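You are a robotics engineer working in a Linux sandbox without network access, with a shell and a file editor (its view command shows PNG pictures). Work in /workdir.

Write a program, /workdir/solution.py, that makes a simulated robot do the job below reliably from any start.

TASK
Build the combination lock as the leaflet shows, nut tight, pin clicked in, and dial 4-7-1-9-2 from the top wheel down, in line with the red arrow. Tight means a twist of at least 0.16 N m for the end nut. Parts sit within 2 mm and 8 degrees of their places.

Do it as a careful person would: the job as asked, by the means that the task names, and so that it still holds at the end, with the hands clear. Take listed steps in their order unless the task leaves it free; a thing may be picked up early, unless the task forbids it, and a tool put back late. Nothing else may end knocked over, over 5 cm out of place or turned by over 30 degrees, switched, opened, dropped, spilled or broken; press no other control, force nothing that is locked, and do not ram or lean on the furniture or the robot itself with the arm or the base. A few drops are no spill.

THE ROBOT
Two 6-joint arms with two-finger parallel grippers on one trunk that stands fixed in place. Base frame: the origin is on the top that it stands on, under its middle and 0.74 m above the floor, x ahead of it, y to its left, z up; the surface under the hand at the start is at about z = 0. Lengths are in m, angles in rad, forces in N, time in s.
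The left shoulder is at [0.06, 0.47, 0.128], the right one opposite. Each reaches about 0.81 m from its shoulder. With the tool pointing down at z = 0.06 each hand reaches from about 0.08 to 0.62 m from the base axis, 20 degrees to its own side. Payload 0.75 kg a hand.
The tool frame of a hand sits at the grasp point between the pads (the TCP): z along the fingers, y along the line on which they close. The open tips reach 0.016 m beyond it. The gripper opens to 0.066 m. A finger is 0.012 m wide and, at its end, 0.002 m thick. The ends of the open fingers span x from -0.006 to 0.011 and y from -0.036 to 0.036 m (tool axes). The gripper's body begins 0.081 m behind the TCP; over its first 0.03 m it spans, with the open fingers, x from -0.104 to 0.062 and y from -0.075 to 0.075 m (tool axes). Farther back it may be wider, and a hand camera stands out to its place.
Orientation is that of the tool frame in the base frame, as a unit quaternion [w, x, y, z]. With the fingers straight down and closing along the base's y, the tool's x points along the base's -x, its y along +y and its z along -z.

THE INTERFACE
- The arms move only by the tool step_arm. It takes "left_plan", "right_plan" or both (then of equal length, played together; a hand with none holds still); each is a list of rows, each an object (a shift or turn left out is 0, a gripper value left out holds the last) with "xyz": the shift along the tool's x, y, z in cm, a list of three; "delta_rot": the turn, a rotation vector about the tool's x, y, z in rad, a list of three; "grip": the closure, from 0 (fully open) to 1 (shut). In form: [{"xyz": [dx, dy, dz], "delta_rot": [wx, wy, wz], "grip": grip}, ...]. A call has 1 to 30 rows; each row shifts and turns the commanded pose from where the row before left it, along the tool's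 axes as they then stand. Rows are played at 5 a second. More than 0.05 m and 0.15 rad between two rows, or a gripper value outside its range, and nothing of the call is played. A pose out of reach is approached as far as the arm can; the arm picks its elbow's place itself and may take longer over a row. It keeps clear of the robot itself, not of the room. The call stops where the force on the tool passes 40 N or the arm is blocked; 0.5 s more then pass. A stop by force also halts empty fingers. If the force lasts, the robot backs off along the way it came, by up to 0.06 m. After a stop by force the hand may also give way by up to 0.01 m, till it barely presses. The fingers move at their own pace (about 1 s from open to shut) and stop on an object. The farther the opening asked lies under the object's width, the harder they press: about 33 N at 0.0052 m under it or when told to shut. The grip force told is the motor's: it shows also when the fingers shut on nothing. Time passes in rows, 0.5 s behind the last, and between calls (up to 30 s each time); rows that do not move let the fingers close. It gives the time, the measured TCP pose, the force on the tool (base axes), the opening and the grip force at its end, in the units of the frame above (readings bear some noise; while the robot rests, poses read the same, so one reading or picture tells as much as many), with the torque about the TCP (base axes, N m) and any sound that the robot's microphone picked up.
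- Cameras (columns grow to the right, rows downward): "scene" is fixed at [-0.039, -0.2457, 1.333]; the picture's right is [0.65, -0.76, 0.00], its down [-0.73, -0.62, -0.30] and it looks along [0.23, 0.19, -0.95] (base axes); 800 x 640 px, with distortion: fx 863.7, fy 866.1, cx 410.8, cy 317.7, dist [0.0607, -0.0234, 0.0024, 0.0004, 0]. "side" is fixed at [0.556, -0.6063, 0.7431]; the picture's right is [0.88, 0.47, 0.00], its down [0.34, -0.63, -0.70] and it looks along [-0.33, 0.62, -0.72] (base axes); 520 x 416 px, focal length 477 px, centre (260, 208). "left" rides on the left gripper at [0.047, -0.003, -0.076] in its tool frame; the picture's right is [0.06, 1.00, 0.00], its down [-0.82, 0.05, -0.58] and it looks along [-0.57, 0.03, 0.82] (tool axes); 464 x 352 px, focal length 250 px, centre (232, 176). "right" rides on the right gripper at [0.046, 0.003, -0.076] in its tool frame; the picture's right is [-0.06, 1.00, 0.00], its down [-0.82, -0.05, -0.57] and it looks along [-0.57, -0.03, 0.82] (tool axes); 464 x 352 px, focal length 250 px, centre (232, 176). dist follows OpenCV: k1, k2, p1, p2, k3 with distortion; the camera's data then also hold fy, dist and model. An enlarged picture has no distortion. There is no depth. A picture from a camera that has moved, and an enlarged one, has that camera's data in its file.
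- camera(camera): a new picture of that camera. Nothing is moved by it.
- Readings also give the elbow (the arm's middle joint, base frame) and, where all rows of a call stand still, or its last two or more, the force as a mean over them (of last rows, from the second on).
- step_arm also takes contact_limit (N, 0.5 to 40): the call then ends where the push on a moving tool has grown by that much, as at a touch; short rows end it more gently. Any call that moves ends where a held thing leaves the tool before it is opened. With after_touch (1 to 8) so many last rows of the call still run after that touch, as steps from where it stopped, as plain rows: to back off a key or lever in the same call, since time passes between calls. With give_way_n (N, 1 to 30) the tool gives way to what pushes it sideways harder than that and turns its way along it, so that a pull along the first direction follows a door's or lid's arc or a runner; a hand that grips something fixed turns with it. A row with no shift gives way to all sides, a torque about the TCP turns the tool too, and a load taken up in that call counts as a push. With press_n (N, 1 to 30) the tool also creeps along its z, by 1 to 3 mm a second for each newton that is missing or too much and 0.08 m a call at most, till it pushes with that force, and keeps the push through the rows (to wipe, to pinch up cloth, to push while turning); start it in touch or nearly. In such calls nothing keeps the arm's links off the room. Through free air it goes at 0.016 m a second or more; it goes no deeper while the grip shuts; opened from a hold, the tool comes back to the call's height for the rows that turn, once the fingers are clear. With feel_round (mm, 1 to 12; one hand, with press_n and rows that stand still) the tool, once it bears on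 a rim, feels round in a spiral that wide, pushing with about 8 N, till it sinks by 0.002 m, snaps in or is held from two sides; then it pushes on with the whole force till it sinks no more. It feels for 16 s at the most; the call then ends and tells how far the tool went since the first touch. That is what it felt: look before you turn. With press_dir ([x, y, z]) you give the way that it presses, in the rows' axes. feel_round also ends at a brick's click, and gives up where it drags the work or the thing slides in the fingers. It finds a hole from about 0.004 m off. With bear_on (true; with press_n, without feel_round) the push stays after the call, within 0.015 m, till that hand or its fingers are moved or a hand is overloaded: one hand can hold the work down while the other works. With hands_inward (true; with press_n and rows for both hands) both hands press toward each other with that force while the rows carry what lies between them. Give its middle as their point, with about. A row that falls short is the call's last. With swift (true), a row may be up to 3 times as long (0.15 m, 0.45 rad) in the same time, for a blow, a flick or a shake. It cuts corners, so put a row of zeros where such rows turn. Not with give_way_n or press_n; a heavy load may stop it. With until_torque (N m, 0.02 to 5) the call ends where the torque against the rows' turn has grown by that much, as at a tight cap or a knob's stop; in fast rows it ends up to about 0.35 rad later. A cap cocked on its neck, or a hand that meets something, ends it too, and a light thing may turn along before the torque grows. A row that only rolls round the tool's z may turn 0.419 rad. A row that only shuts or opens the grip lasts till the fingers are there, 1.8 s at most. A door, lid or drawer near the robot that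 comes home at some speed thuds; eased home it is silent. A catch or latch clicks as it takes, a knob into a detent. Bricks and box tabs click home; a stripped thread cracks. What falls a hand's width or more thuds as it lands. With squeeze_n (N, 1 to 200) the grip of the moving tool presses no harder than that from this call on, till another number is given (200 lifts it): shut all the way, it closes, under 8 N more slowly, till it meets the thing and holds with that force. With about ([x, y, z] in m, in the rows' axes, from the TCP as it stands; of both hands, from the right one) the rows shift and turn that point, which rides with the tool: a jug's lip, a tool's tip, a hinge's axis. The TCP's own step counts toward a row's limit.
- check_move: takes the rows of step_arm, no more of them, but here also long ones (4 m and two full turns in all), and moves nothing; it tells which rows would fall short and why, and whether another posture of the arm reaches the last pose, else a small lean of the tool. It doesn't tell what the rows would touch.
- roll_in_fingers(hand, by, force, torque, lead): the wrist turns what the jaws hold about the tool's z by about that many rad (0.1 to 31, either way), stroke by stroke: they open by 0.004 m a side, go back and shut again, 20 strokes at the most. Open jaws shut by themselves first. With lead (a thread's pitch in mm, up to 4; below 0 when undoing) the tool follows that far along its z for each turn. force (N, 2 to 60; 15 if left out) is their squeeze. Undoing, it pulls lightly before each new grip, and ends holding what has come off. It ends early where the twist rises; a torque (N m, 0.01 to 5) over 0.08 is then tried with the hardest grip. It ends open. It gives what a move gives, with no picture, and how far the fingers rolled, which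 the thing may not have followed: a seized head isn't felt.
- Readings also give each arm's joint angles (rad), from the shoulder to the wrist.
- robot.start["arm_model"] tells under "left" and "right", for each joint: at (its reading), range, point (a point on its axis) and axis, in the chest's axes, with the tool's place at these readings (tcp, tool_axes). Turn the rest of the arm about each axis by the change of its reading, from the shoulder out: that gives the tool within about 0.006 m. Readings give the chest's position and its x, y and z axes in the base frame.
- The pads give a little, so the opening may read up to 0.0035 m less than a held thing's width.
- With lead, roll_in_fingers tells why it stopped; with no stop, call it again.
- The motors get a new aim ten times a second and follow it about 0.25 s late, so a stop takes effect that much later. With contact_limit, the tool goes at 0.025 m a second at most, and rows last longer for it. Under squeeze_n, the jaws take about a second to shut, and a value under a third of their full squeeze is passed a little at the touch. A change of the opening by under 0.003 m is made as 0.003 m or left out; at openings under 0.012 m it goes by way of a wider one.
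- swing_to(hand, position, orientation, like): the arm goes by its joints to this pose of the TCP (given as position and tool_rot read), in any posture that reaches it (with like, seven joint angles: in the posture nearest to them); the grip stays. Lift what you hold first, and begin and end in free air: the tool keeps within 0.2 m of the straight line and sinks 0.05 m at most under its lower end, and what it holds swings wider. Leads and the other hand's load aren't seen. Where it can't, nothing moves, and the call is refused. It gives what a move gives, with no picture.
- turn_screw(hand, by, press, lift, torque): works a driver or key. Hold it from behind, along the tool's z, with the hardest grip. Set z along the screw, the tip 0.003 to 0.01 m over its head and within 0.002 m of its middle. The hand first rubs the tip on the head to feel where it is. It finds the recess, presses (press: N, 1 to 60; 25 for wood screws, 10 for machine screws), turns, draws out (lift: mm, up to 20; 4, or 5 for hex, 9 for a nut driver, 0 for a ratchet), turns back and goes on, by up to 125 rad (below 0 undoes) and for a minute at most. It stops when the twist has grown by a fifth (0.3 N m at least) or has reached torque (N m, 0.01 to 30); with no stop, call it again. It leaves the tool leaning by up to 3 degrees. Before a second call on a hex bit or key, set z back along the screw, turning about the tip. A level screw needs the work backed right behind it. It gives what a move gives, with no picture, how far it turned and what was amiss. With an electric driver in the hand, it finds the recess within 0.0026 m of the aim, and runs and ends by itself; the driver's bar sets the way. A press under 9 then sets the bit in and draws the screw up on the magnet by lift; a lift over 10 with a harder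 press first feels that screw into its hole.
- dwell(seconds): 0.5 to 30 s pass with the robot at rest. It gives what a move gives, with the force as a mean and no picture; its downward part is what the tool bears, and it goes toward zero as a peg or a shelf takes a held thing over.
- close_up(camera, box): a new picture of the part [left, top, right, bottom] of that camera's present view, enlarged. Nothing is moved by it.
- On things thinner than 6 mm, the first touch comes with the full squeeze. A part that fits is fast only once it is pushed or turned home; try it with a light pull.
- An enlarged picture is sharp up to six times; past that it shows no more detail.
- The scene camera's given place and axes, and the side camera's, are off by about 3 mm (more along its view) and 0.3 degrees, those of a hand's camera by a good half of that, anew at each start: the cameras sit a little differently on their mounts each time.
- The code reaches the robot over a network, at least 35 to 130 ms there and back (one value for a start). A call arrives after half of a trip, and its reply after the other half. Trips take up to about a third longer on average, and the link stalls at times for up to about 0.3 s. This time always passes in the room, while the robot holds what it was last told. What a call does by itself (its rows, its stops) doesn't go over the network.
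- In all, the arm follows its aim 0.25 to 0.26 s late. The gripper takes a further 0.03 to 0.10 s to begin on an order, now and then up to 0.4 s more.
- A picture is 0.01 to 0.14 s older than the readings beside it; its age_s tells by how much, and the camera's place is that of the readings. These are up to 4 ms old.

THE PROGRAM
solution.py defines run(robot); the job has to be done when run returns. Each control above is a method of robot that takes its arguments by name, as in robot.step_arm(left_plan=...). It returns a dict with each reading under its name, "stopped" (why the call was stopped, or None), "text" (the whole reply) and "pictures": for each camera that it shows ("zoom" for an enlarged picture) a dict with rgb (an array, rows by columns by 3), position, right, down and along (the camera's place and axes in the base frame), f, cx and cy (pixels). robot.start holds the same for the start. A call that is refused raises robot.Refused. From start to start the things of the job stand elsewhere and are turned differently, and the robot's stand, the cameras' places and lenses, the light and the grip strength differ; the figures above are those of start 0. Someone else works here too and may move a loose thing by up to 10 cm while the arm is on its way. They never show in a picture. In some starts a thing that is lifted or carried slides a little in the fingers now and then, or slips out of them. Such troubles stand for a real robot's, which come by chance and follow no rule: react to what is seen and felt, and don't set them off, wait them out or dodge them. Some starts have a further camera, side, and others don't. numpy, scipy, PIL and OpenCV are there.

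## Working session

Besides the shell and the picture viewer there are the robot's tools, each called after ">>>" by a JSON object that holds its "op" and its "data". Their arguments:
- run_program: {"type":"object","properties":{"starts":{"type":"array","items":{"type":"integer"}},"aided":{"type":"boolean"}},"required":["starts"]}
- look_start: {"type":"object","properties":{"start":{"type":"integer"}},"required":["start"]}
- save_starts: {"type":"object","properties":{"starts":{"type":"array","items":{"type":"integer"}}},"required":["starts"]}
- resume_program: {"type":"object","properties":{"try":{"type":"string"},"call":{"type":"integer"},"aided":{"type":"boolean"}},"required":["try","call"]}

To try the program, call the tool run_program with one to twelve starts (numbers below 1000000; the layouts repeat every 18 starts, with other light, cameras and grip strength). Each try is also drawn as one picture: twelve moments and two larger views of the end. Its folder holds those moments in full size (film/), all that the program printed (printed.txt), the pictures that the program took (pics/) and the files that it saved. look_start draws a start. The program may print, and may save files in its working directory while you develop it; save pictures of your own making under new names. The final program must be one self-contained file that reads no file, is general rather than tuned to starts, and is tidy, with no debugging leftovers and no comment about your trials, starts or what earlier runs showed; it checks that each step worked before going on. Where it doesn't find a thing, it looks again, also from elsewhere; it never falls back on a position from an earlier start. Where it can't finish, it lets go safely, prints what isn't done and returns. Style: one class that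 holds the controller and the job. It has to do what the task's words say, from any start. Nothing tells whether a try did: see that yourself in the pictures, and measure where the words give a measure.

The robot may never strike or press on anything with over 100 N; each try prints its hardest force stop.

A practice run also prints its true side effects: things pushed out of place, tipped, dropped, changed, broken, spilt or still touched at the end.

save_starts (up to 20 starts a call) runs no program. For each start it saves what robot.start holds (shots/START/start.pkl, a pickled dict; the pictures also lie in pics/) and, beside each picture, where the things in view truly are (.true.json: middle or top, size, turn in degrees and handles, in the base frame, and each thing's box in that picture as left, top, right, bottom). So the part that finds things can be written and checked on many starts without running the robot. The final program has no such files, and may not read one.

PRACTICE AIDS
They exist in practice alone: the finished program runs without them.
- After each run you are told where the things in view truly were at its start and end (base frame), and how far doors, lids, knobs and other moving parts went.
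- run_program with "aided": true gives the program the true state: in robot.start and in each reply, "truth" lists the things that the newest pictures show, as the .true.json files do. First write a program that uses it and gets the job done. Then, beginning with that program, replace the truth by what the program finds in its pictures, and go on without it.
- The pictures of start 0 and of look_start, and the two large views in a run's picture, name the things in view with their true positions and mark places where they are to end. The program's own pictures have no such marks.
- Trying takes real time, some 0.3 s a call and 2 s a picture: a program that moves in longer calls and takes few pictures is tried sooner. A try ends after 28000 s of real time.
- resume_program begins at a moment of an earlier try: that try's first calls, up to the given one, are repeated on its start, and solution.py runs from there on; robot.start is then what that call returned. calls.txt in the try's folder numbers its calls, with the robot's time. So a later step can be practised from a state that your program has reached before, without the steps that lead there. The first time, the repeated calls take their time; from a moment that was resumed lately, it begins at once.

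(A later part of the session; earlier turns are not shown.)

```bash
cd /workdir && ls -la . src && wc -l src/*.py && cat build.sh && cat src/10_vis.py
```

```text
.:
total 416
drwxr-xr-x  8 agent agent   4096 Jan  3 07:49 .
drwxr-xr-x 22 root  root    4096 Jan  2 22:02 ..
-rw-r--r--  1 agent agent 175990 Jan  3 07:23 R.pkl
-rw-r--r--  1 agent agent    561 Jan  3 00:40 an1.py
-rw-r--r--  1 agent agent    834 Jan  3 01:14 an2.py
-rw-r--r--  1 agent agent   3228 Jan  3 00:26 base.py
-rwxr-xr-x  1 agent agent    279 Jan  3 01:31 build.sh
-rw-r--r--  1 agent agent   2075 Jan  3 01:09 cal1.py
-rw-r--r--  1 agent agent   2356 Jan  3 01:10 cal2.py
-rw-r--r--  1 agent agent   1178 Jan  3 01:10 cal3.py
-rw-r--r--  1 agent agent   3053 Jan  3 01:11 cal4.py
-rw-r--r--  1 agent agent   1066 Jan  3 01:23 cal5.py
-rw-r--r--  1 agent agent    976 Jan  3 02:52 cal6.py
-rw-r--r--  1 agent agent   2045 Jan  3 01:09 dbg.py
-rw-r--r--  1 agent agent   8744 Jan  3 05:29 dev_common.py
-rw-r--r--  1 agent agent   1675 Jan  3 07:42 e10.py
-rw-r--r--  1 agent agent   1500 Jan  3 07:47 e11.py
-rw-r--r--  1 agent agent    857 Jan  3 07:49 e12.py
-rw-r--r--  1 agent agent    740 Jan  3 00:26 e2.py
-rw-r--r--  1 agent agent   1430 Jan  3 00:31 e3.py
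-rw-r--r--  1 agent agent   1322 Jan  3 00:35 e4.py
-rw-r--r--  1 agent agent   1880 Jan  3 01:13 e5.py
-rw-r--r--  1 agent agent   1642 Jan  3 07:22 e6.py
-rw-r--r--  1 agent agent   1388 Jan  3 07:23 e7.py
-rw-r--r--  1 agent agent   1967 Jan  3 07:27 e8.py
-rw-r--r--  1 agent agent   1002 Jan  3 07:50 e9.py
-rw-r--r--  1 agent agent    869 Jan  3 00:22 mont.py
drwxr-xr-x  2 agent agent   4096 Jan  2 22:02 pics
-rw-r--r--  1 agent agent   1045 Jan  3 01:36 plot.py
-rw-r--r--  1 agent agent   1268 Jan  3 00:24 pnp0.py
drwxr-xr-x 43 agent agent   4096 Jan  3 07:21 runs
drwxr-xr-x 20 agent agent   4096 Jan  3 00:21 shots
-rw-r--r--  1 agent agent  64562 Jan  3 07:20 solution.py
drwxr-xr-x  2 agent agent   4096 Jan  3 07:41 src
drwxr-xr-x  3 agent agent   4096 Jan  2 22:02 start0
-rw-r--r--  1 agent agent    459 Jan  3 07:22 sv.py
-rw-r--r--  1 agent agent    994 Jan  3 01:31 t1.py
-rw-r--r--  1 agent agent   1381 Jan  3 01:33 t2.py
-rw-r--r--  1 agent agent   3661 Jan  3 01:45 t3.py
-rw-r--r--  1 agent agent    980 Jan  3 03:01 t4.py
-rw-r--r--  1 agent agent   2651 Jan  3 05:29 t5.py
-rw-r--r--  1 agent agent   2895 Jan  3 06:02 t6.py
-rw-r--r--  1 agent agent    942 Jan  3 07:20 t7.py
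drwxr-xr-x  2 agent agent   4096 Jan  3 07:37 v
-rw-r--r--  1 agent agent    500 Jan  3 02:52 vis.py

src:
total 80
drwxr-xr-x 2 agent agent  4096 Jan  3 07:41 .
drwxr-xr-x 8 agent agent  4096 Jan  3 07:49 ..
-rw-r--r-- 1 agent agent 11498 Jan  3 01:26 10_vis.py
-rw-r--r-- 1 agent agent 10609 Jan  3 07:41 20_things.py
-rw-r--r-- 1 agent agent  8669 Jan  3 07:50 30_survey.py
-rw-r--r-- 1 agent agent  3093 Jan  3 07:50 35_digits.py
-rw-r--r-- 1 agent agent 32765 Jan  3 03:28 40_class.py
  259 src/10_vis.py
  224 src/20_things.py
  174 src/30_survey.py
   57 src/35_digits.py
  586 src/40_class.py
 1300 total
#!/bin/bash
# build.sh [test.py]: joins the sources; with an argument, the development tail is added
cd /workdir
if [ -n "$1" ]; then cat src/*.py dev_common.py "$@" > solution.py; else cat src/*.py > solution.py; fi
python3 -c "import ast;ast.parse(open('solution.py').read())"
import cv2
import numpy as np
from types import SimpleNamespace as Record
from scipy.spatial.transform import Rotation

MM = 1e-3
X_AXIS, Y_AXIS, Z_AXIS = np.eye(3)


# ---------------------------------------------------------------- poses (4 x 4 matrices)

def turn(vector):
    return cv2.Rodrigues(np.asarray(vector, float))[0]


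def turn_vector(matrix):
    return Rotation.from_matrix(matrix).as_rotvec()


def pose(position=(0, 0, 0), axes=None):
    result = np.eye(4)
    result[:3, 3] = position
    if axes is not None:
        result[:3, :3] = axes
    return result


def upright(position, yaw=0.0):
    return pose(position, turn([0, 0, yaw]))


def invert(frame):
    return pose(-frame[:3, :3].T @ frame[:3, 3], frame[:3, :3].T)


def carry(frame, points):
    return np.asarray(points) @ frame[:3, :3].T + frame[:3, 3]


def nudge(frame, step):
    """Shifts a frame and turns it about its own origin, both along the parent's axes."""
    return pose(frame[:3, 3] + step[:3], turn(step[3:]) @ frame[:3, :3])


def offset(goal, frame):
    """The nudge that takes frame to goal."""
    return np.r_[goal[:3, 3] - frame[:3, 3], turn_vector(goal[:3, :3] @ frame[:3, :3].T)]


def yaw_of(frame):
    return np.arctan2(frame[1, 0] - frame[0, 1], frame[0, 0] + frame[1, 1])


def wrap(angle, period=2 * np.pi):
    return (angle + period / 2) % period - period / 2


def unit(vectors):
    return vectors / (np.linalg.norm(vectors, axis=-1, keepdims=True) + 1e-12)


# ---------------------------------------------------------------- pictures

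def make_view(picture):
    axes = np.array([picture["right"], picture["down"], picture["along"]], float).T
    rgb = np.asarray(picture["rgb"])
    return Record(rgb=rgb, frame=pose(picture["position"], Rotation.from_matrix(axes).as_matrix()),
                  focal=np.array([picture["f"], picture.get("fy", picture["f"])], float),
                  centre=np.array([picture["cx"], picture["cy"]], float) - 0.5,
                  dist=picture.get("dist"), size=np.array(rgb.shape[1::-1]),
                  tone=cv2.GaussianBlur(np.sqrt(rgb.astype(np.float32) + 4), (0, 0), 0.8),
                  free=np.ones(rgb.shape[:2], np.uint8))


def project(view, points):
    local = (np.asarray(points) - view.frame[:3, 3]) @ view.frame[:3, :3]
    xy = local[..., :2] / np.maximum(local[..., 2:], 1e-3)
    if view.dist is not None:
        k1, k2, p1, p2, k3 = view.dist
        x, y = xy[..., 0], xy[..., 1]
        rr = np.minimum(x * x + y * y, 1.0)
        gain = 1 + rr * (k1 + rr * (k2 + rr * k3))
        xy = np.stack([x * gain + 2 * p1 * x * y + p2 * (rr + 2 * x * x),
                       y * gain + p1 * (rr + 2 * y * y) + 2 * p2 * x * y], -1)
    return xy * view.focal + view.centre


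def sample(image, pixels):
    grid = np.asarray(pixels, np.float32)
    flat = grid.reshape(len(grid), -1, 2)
    values = cv2.remap(image, flat, None, cv2.INTER_LINEAR, borderMode=cv2.BORDER_REPLICATE)
    return values.reshape(grid.shape[:-1] + image.shape[2:])


def in_sight(view, pixels, margin=2):
    inside = np.all((pixels > margin) & (pixels < view.size - 1 - margin), axis=-1)
    cells = np.clip(np.round(pixels).astype(int), 0, view.size - 1)
    return inside & (view.free[cells[..., 1], cells[..., 0]] > 0)


# ---------------------------------------------------------------- edge models
# A shape has curves (rows of point and tangent) and solids that hide them; sizes are given in mm.

def circle(radius, z, count=48, start=0.0, end=2 * np.pi):
    angle = start + (np.arange(count) + 0.5) * (end - start) / count
    c, s, zero = np.cos(angle), np.sin(angle), np.zeros(count)
    return np.c_[radius * c * MM, radius * s * MM, zero + z * MM, -s, c, zero]


def line(a, b, count=10):
    a, b = np.array(a, float), np.array(b, float)
    share = (np.arange(count)[:, None] + 0.5) / count
    return np.c_[(a + (b - a) * share) * MM, np.tile(unit(b - a), (count, 1))]


def rectangle(half_x, half_y, z, count=10):
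    corners = [(half_x, half_y, z), (-half_x, half_y, z), (-half_x, -half_y, z), (half_x, -half_y, z)]
    return np.vstack([line(corners[i - 1], corners[i], count) for i in range(4)])


def double_d(radius, half_flat, z, count=14):
    """Outline of a round with flats that face +x and -x."""
    y, angle = np.sqrt(radius ** 2 - half_flat ** 2) - 0.7, np.arccos(half_flat / radius) + 0.1
    return np.vstack([line((half_flat, -y, z), (half_flat, y, z), count),
                      line((-half_flat, -y, z), (-half_flat, y, z), count),
                      circle(radius, z, count, angle, np.pi - angle),
                      circle(radius, z, count, -angle, angle - np.pi)])


def flanks(eye, radius, z0, z1, count=6):
    """The two outline edges of an upright cylinder seen from eye."""
    bearing, distance = np.arctan2(eye[1], eye[0]), np.hypot(eye[0], eye[1]) / MM
    if distance < 1.3 * radius:
        return np.zeros((0, 6))
    half = np.arccos(radius / distance)
    spots = [(radius * np.cos(a), radius * np.sin(a)) for a in (bearing - half, bearing + half)]
    return np.vstack([line((*xy, z0), (*xy, z1), count) for xy in spots])


def tube(inner, outer, z0, z1):
    def holds(x, y, z):
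        rr = x * x + y * y
        return (rr >= inner ** 2) & (rr < outer ** 2) & (z > z0) & (z < z1)
    return holds


def block(half_x, half_y, z0, z1):
    return lambda x, y, z: (abs(x) < half_x) & (abs(y) < half_y) & (z > z0) & (z < z1)


RAY_STEPS = np.r_[np.geomspace(0.5, 12, 14), np.arange(15, 125, 4)]


def unhidden(curves, solids, eye):
    rays = curves[:, None, :3] / MM + unit(eye - curves[:, :3])[:, None] * RAY_STEPS[:, None]
    hidden = np.zeros(len(curves), bool)
    for solid in solids:
        hidden |= solid(rays[..., 0], rays[..., 1], rays[..., 2]).any(1)
    return ~hidden


def outline(view, shape, frame):
    """A shape's visible edge points: where they lie on it, their pixels and their normals."""
    eye = carry(invert(frame), view.frame[:3, 3])
    curves, solids = shape(eye)
    curves = curves[unhidden(curves, solids, eye)]
    pixels = project(view, carry(frame, curves[:, :3]))
    along = unit(project(view, carry(frame, curves[:, :3] + 1e-4 * curves[:, 3:])) - pixels)
    return curves[:, :3], pixels, along[:, ::-1] * [1, -1]


def find_edges(view, pixels, normals, width):
    """The nearest strong edge along each normal: its offset in pixels and its strength."""
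    steps = np.arange(-width - 1, width + 1.01, 0.5)
    grid = (pixels[:, None, None] + normals[:, None, None] * steps[:, None, None]
            + (normals[:, ::-1] * [1, -1])[:, None, None] * np.array([-1.5, 0, 1.5])[:, None])
    profile = sample(view.tone, grid).mean(2)
    slope = np.linalg.norm(profile[:, 2:] - profile[:, :-2], axis=2)
    before, here, after = slope[:, :-2], slope[:, 1:-1], slope[:, 2:]
    peaks = np.where((here >= before) & (here > after), here, 0)
    best = np.argmax(np.sqrt(peaks) * np.exp(-0.5 * (steps[2:-2] / width) ** 2), 1)
    rows = np.arange(len(pixels))
    a, b, c = before[rows, best], here[rows, best], after[rows, best]
    shift = np.clip(0.5 * (a - c) / np.minimum(a - 2 * b + c, -1e-6), -0.5, 0.5)
    return steps[2:-2][best] + 0.5 * shift, peaks[rows, best]


def pixel_jacobian(view, points, origin, normals):
    """Change of each edge's offset, in pixels, with a nudge about origin."""
    local = (points - view.frame[:3, 3]) @ view.frame[:3, :3]
    scaled = normals * view.focal / local[:, 2:]
    pull = np.c_[scaled, -np.sum(scaled * local[:, :2], 1) / local[:, 2]] @ view.frame[:3, :3].T
    return np.c_[pull, np.cross(points - origin, pull)]


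def fit_shape(views, shape, start, spread, prior=None, widths=(7, 5, 4, 3, 2.5, 2, 2)):
    """Fits a shape's pose to the edges in views; spread is the prior's deviation or covariance."""
    prior = start if prior is None else prior
    spread = np.asarray(spread, float)
    stiffness = np.diag(spread ** -2) if spread.ndim == 1 else np.linalg.inv(spread)
    frame = start
    for width in widths:
        rows, misses, weights = [np.zeros((0, 6))], [[]], [[]]
        for view in views:
            points, pixels, normals = outline(view, shape, frame)
            seen = in_sight(view, pixels)
            if seen.any():
                miss, strength = find_edges(view, pixels[seen], normals[seen], width)
                rows.append(pixel_jacobian(view, carry(frame, points[seen]), frame[:3, 3], normals[seen]))
                misses.append(miss)
                weights.append(np.clip((strength - 0.1) / 0.3, 0, 1))
        rows, misses, weights = np.vstack(rows), np.concatenate(misses), np.concatenate(weights)
        step, pull = np.zeros(6), offset(prior, frame)
        for _ in range(4):
            trust = weights / (1 + ((misses - rows @ step) / (0.3 * width)) ** 2) ** 2
            information = rows.T @ (rows * trust[:, None]) + stiffness
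            step = np.linalg.solve(information, rows.T @ (trust * misses) + stiffness @ pull)
        frame = nudge(frame, step)
    agree = weights * (abs(misses - rows @ step) < 1.2)
    return Record(frame=frame, covariance=np.linalg.inv(information), count=len(misses),
                  support=agree.sum() / max(len(misses), 20))


def edge_field(view, shrink):
    """Edge strength across each of twelve directions, in a picture made smaller by shrink."""
    small = cv2.resize(view.tone, None, fx=1 / shrink, fy=1 / shrink, interpolation=cv2.INTER_AREA)
    free = cv2.resize(view.free, small.shape[1::-1], interpolation=cv2.INTER_NEAREST)
    gx, gy = (cv2.Sobel(small, cv2.CV_32F, *order, scale=1 / 8) for order in ((1, 0), (0, 1)))
    xx, xy, yy = (gx * gx).sum(2), (gx * gy).sum(2), (gy * gy).sum(2)
    strength = np.sqrt(xx + yy)
    direction = np.arctan2(2 * xy, xx - yy)
    level = strength ** 2 / (strength ** 2 + 0.25 ** 2) * free
    return [cv2.GaussianBlur(level * (np.exp(5 * (np.cos(direction - np.pi * k / 6) - 1)) - 0.18),
                             (0, 0), 0.8).astype(np.float32) for k in range(12)]


def search_shape(view, shape, frames, reach, shrink=2):
    """Slides each candidate pose across the picture by up to reach (m); returns the best and its score."""
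    field = edge_field(view, shrink)
    depth = carry(invert(view.frame), frames[0][:3, 3])[2]
    span = int(np.clip(reach / depth * view.focal[0] / shrink, 2, 120))
    padded = [np.pad(layer, 2 * span + 1) for layer in field]
    best_score, best = -1.0, frames[0]
    for frame in frames:
        _, pixels, normals = outline(view, shape, frame)
        cells = np.round((pixels + 0.5) / shrink - 0.5).astype(int) + span + 1
        layers = np.round(np.arctan2(normals[:, 1], normals[:, 0]) / (np.pi / 12)).astype(int) % 12
        usable = np.all((cells >= 0) & (cells < np.array(padded[0].shape[::-1]) - 2 * span), 1)
        total = np.zeros((2 * span + 1,) * 2, np.float32)
        for (x, y), layer in zip(cells[usable], layers[usable]):
            total += padded[layer][y:y + 2 * span + 1, x:x + 2 * span + 1]
        y, x = np.unravel_index(total.argmax(), total.shape)
        score = total[y, x] / max(len(cells), 1)
        if score > best_score:
            local = carry(invert(view.frame), frame[:3, 3])
            shift = np.r_[(np.array([x, y]) - span) * shrink / view.focal * local[2], 0]
            swing = view.frame[:3, :3] @ np.cross(unit(local), unit(local + shift))
            best_score, best = score, nudge(frame, np.r_[view.frame[:3, :3] @ shift, swing])
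    return best, best_score
```

```bash
cd /workdir && cat src/20_things.py src/30_survey.py
```

```text
# ---------------------------------------------------------------- the things (sizes in mm)

FIRST_SEAT, STACK_PITCH, SPINDLE_TOP, THREAD_PITCH = 42.0, 11.0, 115.0, 1.75
STACK = ["hub", "wheel"] * 5 + ["collar", "nut", "pin"]
SEATS = [FIRST_SEAT + STACK_PITCH * (k // 2) + 2 * (k % 2) for k in range(11)] + [105.0, 67.5]
ARROW = [(-20.4, -5.2, 26.1), (-20.4, 0, 40.6), (-20.4, 5.2, 26.1)]


def ring_shape(outer, top, foot, bore, bore_top):
    curves = np.vstack([circle(outer, top), circle(foot, 0.4),
                        circle(bore, bore_top, 36), circle(bore, 0.4, 36)])
    return lambda eye: (curves, [tube(bore + 0.2, outer - 0.2, 0.3, top - 0.3)])


def hub_shape(eye):
    def body(x, y, z):
        solid = tube(0, 10.6, 0.6, 10.6)(x, y, z) | tube(0, 14.6, 0.6, 1.3)(x, y, z)
        return solid & ((abs(x) > 6.6) | (x * x + y * y > 8.6 ** 2))
    return np.vstack([circle(15, 1.4), circle(10.8, 3.0, 20), circle(10.8, 10.8, 40),
                      double_d(8.28, 6.29, 10.9, 12), double_d(8.28, 6.29, 0.55, 12)]), [body]


def pin_shape(eye):
    curves = [circle(6, 75, 24), circle(9, 69.5, 32), circle(9, 48.3, 32),
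              flanks(eye, 9, 49, 69, 10), flanks(eye, 3.3, 4, 46, 14)]
    return np.vstack(curves), [tube(0, 8.7, 48.3, 69.5), tube(0, 6, 69, 74.8)]


def threaded(shape, height):
    """A ring's shape where the spindle, with the ring at height on it, hides some of it."""
    spindle = [tube(0, 5.9, -height, SPINDLE_TOP - height), tube(0, 8, -height, 98 - height)]
    return lambda eye: (shape(eye)[0], shape(eye)[1] + spindle)


def plate_outline(eye, half_x=34, half_y=52, top=10.6, rounding=3.2):
    """The outline of a plate with rounded edges."""
    edges = []
    for normal, half, along, length in ((X_AXIS, half_x, Y_AXIS, half_y), (Y_AXIS, half_y, X_AXIS, half_x)):
        for out in (normal, -normal):
            near = eye @ out / MM > half
            core = out * (half - rounding) + Z_AXIS * (rounding - 1.2 if near else top - rounding)
            ray = eye / MM - core
            rim = core + rounding * unit(out * ray[2] - Z_AXIS * (ray @ out))
            edges.append(line(rim - along * (length - 4), rim + along * (length - 4), 16))
    return np.vstack(edges)


def lock_shape(count):
    """The lock on its plate with the first count parts on it; the arrow faces -x."""
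    wheels_top = FIRST_SEAT + STACK_PITCH * min(count // 2, 5) + 8 * (count > 10)
    stack_top = max(wheels_top, FIRST_SEAT + STACK_PITCH * min((count + 1) // 2, 5))

    def shape(eye):
        curves = [plate_outline(eye), rectangle(22.4, 22.4, 22.6), flanks(eye, 17, 26, wheels_top, 8)]
        curves += [line(ARROW[k - 1], ARROW[k], 6) for k in range(3)]
        solids = [block(22.1, 22.1, 0, 22.5), tube(0, 16.5, 0, wheels_top - 0.5), tube(0, 10.5, 0, stack_top),
                  lambda x, y, z: tube(0, 7.7, 0, 97.6)(x, y, z) & (abs(x) < 5.8), tube(0, 5.5, 0, 112.6)]
        if count == 0:
            curves += [circle(16.75, 42, 32), double_d(8, 6.08, 42, 6)]
        if count < 9:
            curves += [flanks(eye, 8, stack_top + 4, 95, 12), double_d(8, 6.08, 97.75, 6)]
        if count < 12:
            curves += [flanks(eye, 5.82, 106, 112, 4), circle(5.83, 112.8, 24), circle(3.6, 113.8, 24)]
        else:
            solids += [tube(0, 14.5, 0, 114.5), tube(0, 8.7, 0, 142 if count > 12 else 0)]
        return np.vstack(curves), solids
    return shape


# width: where the fingers take it; tips: height of the fingertips over its underside;
# opening: for the grasp; leans: of the hand that mounts it
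RING_LEANS = (0.0, -0.17, -0.35)
PARTS = {
    "hub": Record(shape=hub_shape, radius=15, height=11, width=21.6, tips=2.6, opening=28, leans=RING_LEANS),
    "wheel": Record(shape=ring_shape(17, 7.7, 17.08, 11.25, 7.35), radius=17, height=8.5, width=34, tips=1.2,
                    opening=46, leans=RING_LEANS),
    "collar": Record(shape=ring_shape(17, 7.65, 17, 8.26, 7.33), radius=17, height=8, width=34, tips=1.2,
                     opening=46, leans=RING_LEANS),
    "nut": Record(shape=ring_shape(14.5, 10, 14.8, 5.97, 10), radius=15, height=10, width=30, tips=2.0,
                  opening=42, leans=(0.0,)),
    "pin": Record(shape=pin_shape, radius=9, height=75, width=18, tips=53, opening=34,
                  leans=RING_LEANS + (-0.55, -0.75))}


# ---------------------------------------------------------------- the hand (tool axes, mm)

FULL_OPENING, TIP, PAD_X = 66.0, 15.5, 2.0
DOWN = np.diag([-1.0, 1.0, -1.0])
FINGER_SECTIONS = [(-5, 9, 2, 16), (-8, 12, 6, 6), (-14, 15, 12, -14), (-22, 21, 20, -41), (-31, 31, 28, -60)]
HAND_BOXES = [(-35, 32, -76, 76, -102, -78), (32, 63, -12, 12, -102, -74), (-113, -35, -26, 26, -141, -100),
              (-35, 35, -35, 35, -230, -102)]


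def fingers_shape(gap):
    curves = []
    for side in (1, -1):
        def at(x, out, z):
            return x, side * (gap / 2 + out), z
        curves += [line(at(7.2, 0, 15.4), at(-2.8, 0, 15.4), 8), line(at(-3.8, 0, 15.4), at(-14.7, 3.4, -25.6), 16),
                   line(at(8.2, 0.5, 15.4), at(15.4, 11.9, -15.6), 16)]
    return lambda eye: (np.vstack(curves), [])


def finger_corners(gap, side):
    return MM * np.array([(x, side * (gap / 2 + y), z) for x0, x1, thickness, z in FINGER_SECTIONS
                          for x in (x0, x1) for y in (0, thickness)])


def hand_boxes(gap):
    """The hand as boxes: rows of middle and half size (m)."""
    boxes, ends = list(HAND_BOXES), [section[3] for section in FINGER_SECTIONS[:-1]] + [-78]
    for (x0, x1, thickness, _), near, far in zip(FINGER_SECTIONS[1:], ends, ends[1:]):
        boxes += [(x0, x1, gap / 2, gap / 2 + thickness, far, near),
                  (x0, x1, -gap / 2 - thickness, -gap / 2, far, near)]
    bounds = MM * np.array(boxes, float).reshape(-1, 3, 2)
    return bounds.mean(2), (bounds[..., 1] - bounds[..., 0]) / 2


def clearance(tool, boxes, balls):
    """Least distance between the hand's boxes and balls (rows of middle and radius)."""
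    local = carry(invert(tool), balls[:, :3])
    beyond = np.maximum(abs(local[:, None] - boxes[0]) - boxes[1], 0)
    return np.min(np.linalg.norm(beyond, axis=2) - balls[:, 3:])


def hide(view, points, margin=4):
    """Marks the picture within the hull of points as not to be used."""
    hull = cv2.convexHull(np.clip(project(view, points), -2e4, 2e4).astype(np.int32))
    cv2.fillConvexPoly(view.free, hull, 0)
    cv2.polylines(view.free, [hull], True, 0, 2 * margin)


def tool_pose(point, yaw, lean, pad_x=PAD_X):
    """The tool with the middle between its fingertips at point; it leans about its y axis."""
    axes = turn([0, 0, yaw]) @ DOWN @ turn([0, lean, 0])
    return pose(point - axes @ np.array([pad_x, 0, TIP]) * MM, axes)


# ---------------------------------------------------------------- the arm
# Its errors: six joint offsets, three sags, a shift of its base, and a nudge of its camera.

ERROR_SPREAD = np.array([0.04] * 6 + [0.02] * 3 + [0.007, 0.007, 0.004] + [0.002] * 3 + [0.004] * 3)


def make_chain(model, chest):
    used = [k for k, (low, high) in enumerate(model["range"]) if high > low]
    points = np.array(model["point"])[used] + chest
    tool = pose(np.array(model["tcp"]) + chest, Rotation.from_matrix(np.array(model["tool_axes"]).T).as_matrix())
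    return Record(used=used, home=np.array(model["at"])[used], limits=np.array(model["range"])[used],
                  points=points, axes=unit(np.array(model["axis"])[used]), tool=tool, shoulder=points[1],
                  wrist=carry(invert(tool), points[4]),
                  reach=np.linalg.norm(points[2] - points[1]) + np.linalg.norm(points[4] - points[2]))


def forward(chain, joints, errors=None):
    """The tool's pose and its Jacobian; with errors, where the tool truly is at these readings."""
    axes, shift = np.eye(3), np.zeros(3)
    if errors is not None:
        levers = forward(chain, joints)[1][2] * [0, 1, 1, 0, 1, 0]
        joints = joints + errors[:6] + levers * np.r_[0, errors[6:8], 0, errors[8], 0]
        shift = errors[9:12]
    points, directions = np.zeros((6, 3)), np.zeros((6, 3))
    for k in range(6):
        points[k], directions[k] = axes @ chain.points[k] + shift, axes @ chain.axes[k]
        axes = axes @ turn(chain.axes[k] * (joints[k] - chain.home[k]))
        shift = points[k] - axes @ chain.points[k]
    frame = pose(shift, axes) @ chain.tool
    return frame, np.vstack([np.cross(directions, frame[:3, 3] - points).T, directions.T])


def inverse(chain, goal, joints, errors=None):
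    """Joint readings near the given ones that put the tool at goal, or None."""
    joints = np.array(joints, float)
    for _ in range(40):
        frame, jacobian = forward(chain, joints, errors)
        miss = offset(goal, frame)
        if abs(miss).max() < 1e-5:
            return joints
        step = np.linalg.solve(jacobian.T @ jacobian + 1e-6 * np.eye(6), jacobian.T @ miss)
        joints += step * min(1, 0.4 / abs(step).max())
    return None


def bearing(chain, point):
    return np.arctan2(point[1] - chain.shoulder[1], point[0] - chain.shoulder[0])


def stretch(chain, tool):
    """How much of its full length the arm needs for this pose."""
    return np.linalg.norm(carry(tool, chain.wrist) - chain.shoulder) / chain.reach


def posture(chain, goal, errors=None):
    """The joints for goal with the elbow up and the wrist unflipped, or None."""
    swing = wrap(bearing(chain, carry(goal, chain.wrist)) - bearing(chain, chain.points[4]))
    seed = chain.home + np.r_[swing * chain.axes[0, 2], np.zeros(5)]
    local = invert(forward(chain, seed)[0]) @ goal
    seed[5] += yaw_of(local) * np.sign(chain.axes[5] @ chain.tool[:3, 2])
    joints = inverse(chain, goal, seed, errors)
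    if joints is None:
        return None
    joints[5] = wrap(joints[5])
    inside = np.all(joints > chain.limits[:, 0] + 0.12) and np.all(joints < chain.limits[:, 1] - 0.12)
    return joints if inside and abs(joints[3]) < 1.3 else None


def plan_rows(start, frames):
    rows = []
    for before, frame in zip([start] + frames, frames):
        local = invert(before) @ frame
        rows.append({"xyz": (100 * local[:3, 3]).tolist(), "delta_rot": turn_vector(local[:3, :3]).tolist()})
    return rows


def straight(start, step, pace):
    """Poses from start along a nudge, at most pace (m) apart."""
    count = int(max(1, np.ceil(np.linalg.norm(step[:3]) / pace), np.ceil(np.linalg.norm(step[3:]) / 0.12)))
    return [nudge(start, step * (k + 1) / count) for k in range(count)]


def lift(frame, height):
    return nudge(frame, np.r_[0, 0, height, 0, 0, 0])


# ---------------------------------------------------------------- finding things on the table

TABLE = np.array([[-0.16, -0.62], [0.72, 0.62]])
FLAT_FIT = np.array([0.01, 0.01, 0.5 * MM, 0.01, 0.01, 0.2])
SEATED = 3.0
LEAFLET_DISC = np.array([30, -135, 42]) * MM


def leaflet_shape(eye):
    """The leaflet on its easel, from the middle of its foot."""
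    corners = [(0, -210, 1), (0, 210, 1), (193, 210, 265), (193, -210, 265)]
    return np.vstack([line(corners[k - 1], corners[k], 30 if k else 15) for k in range(4)]), []


def stand_shape(eye):
    """The pin's stand; of its sides, the edges that face away are hidden."""
    posts = [line((x, y, 2), (x, y, 32), 4) for x in (-28, 28) for y in (-30, 30)]
    return np.vstack([rectangle(28, 30, 33.5), rectangle(28, 30, 0.5)] + posts), [block(27.7, 29.7, 0, 33.2)]


def crop(view, point, extent):
    """The part of a view within extent of a point."""
    half = extent / np.linalg.norm(point - view.frame[:3, 3]) * view.focal[0]
    low = np.clip(project(view, point) - half, 0, view.size - 16).astype(int)
    high = np.clip(project(view, point) + half, low + 16, view.size).astype(int)
    cut = (slice(low[1], high[1]), slice(low[0], high[0]))
    return Record(**{**vars(view), "rgb": view.rgb[cut], "tone": view.tone[cut], "free": view.free[cut],
                     "centre": view.centre - low, "size": high - low})


def from_above(view, height, cell):
    """The view laid on a level plane: its points, their colours, and which of them are seen."""
    rays = np.c_[(view.size * [[0, 0], [1, 0], [0, 1], [1, 1]] - view.centre) / view.focal, np.ones(4)]
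    rays = rays @ view.frame[:3, :3].T
    corners = view.frame[:2, 3] + rays[:, :2] * (height - view.frame[2, 3]) / np.minimum(rays[:, 2:], -0.05)
    low = np.clip(corners.min(0), TABLE[0], TABLE[1] - 0.02)
    high = np.clip(corners.max(0), low + 0.02, TABLE[1])
    grid = np.stack(np.meshgrid(np.arange(low[0], high[0], cell), np.arange(low[1], high[1], cell), height), -1)[:, :, 0]
    pixels = project(view, grid)
    return Record(grid=grid, tone=sample(view.tone, pixels), free=in_sight(view, pixels).astype(np.uint8))


def table_colour(view):
    plan = from_above(view, 0.0, 0.01)
    middle = (plan.free > 0) & (abs(plan.grid[..., 0] - 0.22) < 0.2) & (abs(plan.grid[..., 1]) < 0.38)
    return np.median(plan.tone[middle] if middle.sum() > 50 else view.tone.reshape(-1, 3), 0)


def tint(view, tone):
    """Red, green and blue as shares of the table's."""
    return np.moveaxis((tone / view.table) ** 2, -1, 0)


def tint_at(view, frame, curves):
    return tint(view, np.median(sample(view.tone, project(view, carry(frame, curves[:, :3]))[None]), (0, 1)))


def is_red(red, green, blue):
    return (red > 1.8 * green) & (red > 0.25)


def is_green(red, green, blue):
    return (green > 1.18 * red) & (blue < 1.35 * green) & (green > 0.3)


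def has_colour(kind, red, green, blue):
    grey = (blue > 0.85 * red) & (blue < 2 * red)
    return {"hub": grey & (green > 0.58), "wheel": grey & (green < 0.7), "nut": grey & (green > 0.5),
            "collar": blue > 2.1 * red, "pin": red > 1.4 * green}[kind]


def roundness(plan):
    """How much each cell, of one millimetre, looks like the middle of a ring."""
    field, angles = edge_field(plan, 1), np.arange(24) * np.pi / 12
    return np.max([np.mean([np.roll(field[k % 12], (-round(radius * np.sin(a)), -round(radius * np.cos(a))), (0, 1))
                            for k, a in enumerate(angles)], 0) for radius in (17, 15, 11)], 0)


def likely_spots(views, height, size, least, colour=None):
    """Places with a patch of that colour and size (mm), or else a ring, each with the view that shows it best."""
    found, spots = [], []
    for view in views:
        plan = from_above(view, height, MM)
        if colour is None:
            score = roundness(plan)
        else:
            score = cv2.GaussianBlur((colour(*tint(view, plan.tone)) * plan.free).astype(np.float32), (0, 0), size / 3)
        peaks = (score > least) & (score == cv2.dilate(score, np.ones((size, size))))
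        found += list(zip(score[peaks], plan.grid[peaks]))
    for _, spot in sorted(found, key=lambda item: -item[0]):
        if all(np.linalg.norm(spot - other) > size / 2 * MM for other in spots):
            spots.append(spot)
    return [(min(views, key=lambda view: abs(project(view, spot) / view.size - 0.5).max()), spot) for spot in spots]


def fit_flat(view, shape, foot, yaws, extent, reach):
    """Fits a thing that stands level near foot."""
    near = crop(view, foot + [0, 0, extent / 4], extent)
    start, _ = search_shape(near, shape, [upright(foot, yaw) for yaw in yaws], reach, 1)
    ray = start[:3, 3] - view.frame[:3, 3]
    start = upright(view.frame[:3, 3] + ray * (foot[2] - view.frame[2, 3]) / ray[2], yaw_of(start))
    fit = fit_shape([near], shape, start, FLAT_FIT, widths=(4, 3, 2, 2))
    fit.frame = upright(np.r_[fit.frame[:2, 3], foot[2]], yaw_of(fit.frame))
    return fit


def best_fit(fits, least):
    return max((fit for fit in fits if fit.support > least), key=lambda fit: fit.support, default=Record(frame=None)).frame


def find_lock(views):
    fits = [fit_flat(view, lock_shape(0), spot * [1, 1, 0], np.linspace(-1.5, 1.5, 31), 0.14, 0.055)
            for view, spot in likely_spots(views, 0.01, 80, 0.08, is_green)[:3]]
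    return best_fit(fits, 0.5)


def find_leaflet(whole, views):
    fits = [fit_shape([whole], leaflet_shape, upright(spot, yaw) @ pose(-LEAFLET_DISC), FLAT_FIT, widths=(8, 6, 4, 3, 2))
            for _, spot in likely_spots(views, LEAFLET_DISC[2], 20, 0.3, is_red)[:3] for yaw in np.linspace(-0.5, 0.5, 17)]
    frame = best_fit(fits, 0.42)
    return None if frame is None else upright(np.r_[frame[:2, 3], 0], yaw_of(frame))


def find_stand(views):
    """The stand, found by the pin's head over it."""
    fits = [fit_flat(view, stand_shape, spot * [1, 1, 0], np.arange(24) * np.pi / 24, 0.07, 0.012)
            for view, spot in likely_spots(views, 0.07, 20, 0.15, is_red)[:4]]
    return best_fit(fits, 0.5)


def find_rings(views, wanted, clear):
    """The rings on the table, as many of each kind as wanted lists, at places that are clear."""
    found = []
    for view, spot in likely_spots(views, 8 * MM, 25, 0.2):
        foot = spot * [1, 1, 0]
        around = tint_at(view, pose(foot), circle(27, 0))
        if not clear(foot) or not 0.45 < around[1] < 1.8 or abs(np.log(around[2] / around[0])) > 0.17:
            continue
        fits = []
        for kind, radius in (("hub", 12.8), ("wheel", 14), ("collar", 12.5), ("nut", 10)):
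            yaws = np.arange(12) * np.pi / 12 if kind == "hub" else [0]
            fit = fit_flat(view, PARTS[kind].shape, foot, yaws, 0.04, 0.009)
            if has_colour(kind, *tint_at(view, fit.frame, circle(radius, 1.5 if kind == "hub" else 8))):
                fits.append(Record(kind=kind, frame=fit.frame, support=fit.support, surveyed=True))
        found += sorted(fits, key=lambda fit: fit.support)[-1:]
    parts = []
    for part in sorted(found, key=lambda part: -part.support):
        if (part.support > 0.6 and sum(other.kind == part.kind for other in parts) < wanted.count(part.kind)
                and all(np.linalg.norm(part.frame[:3, 3] - other.frame[:3, 3]) > 0.022 for other in parts)):
            parts.append(part)
    return parts


def find_mounted(view, lock, count):
    """The next part where it sits or hangs on the spindle: its pose in the lock's frame, or None."""
    kind, seat, fits = STACK[count], SEATS[count], []
    around = project(view, carry(lock, circle(72, 0)[:, :3]))
    view.table = np.median(sample(view.tone, around[None])[0][in_sight(view, around)], 0)
    face = {"hub": circle(13.3, 1.5), "wheel": circle(14, 8), "collar": circle(13, 8), "nut": circle(11, 10),
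            "pin": circle(3, 75)}[kind]
    for height in np.arange(seat, SPINDLE_TOP + 1, 4):
        shape = PARTS[kind].shape if kind == "pin" else threaded(PARTS[kind].shape, height)
        play = 0.7 * MM if height == seat else 2 * MM
        fit = fit_shape([view], shape, lock @ upright([0, 0, height * MM]), [play, play, 2 * MM, 0.02, 0.02, 0.3],
                        widths=(5, 4, 3, 2, 2))
        shown = unhidden(face, shape(Z_AXIS)[1], carry(invert(fit.frame), view.frame[:3, 3]))
        colours = tint(view, sample(view.tone, project(view, carry(fit.frame, face[shown, :3]))[None])[0])
        fit.frame = invert(lock) @ fit.frame
        fit.support *= np.mean(has_colour(kind, *colours)) > 0.7
        fit.support += 0.1 * (abs(fit.frame[2, 3] / MM - seat) < SEATED)
        fits.append(fit)
    return best_fit(fits, 0.6)
```

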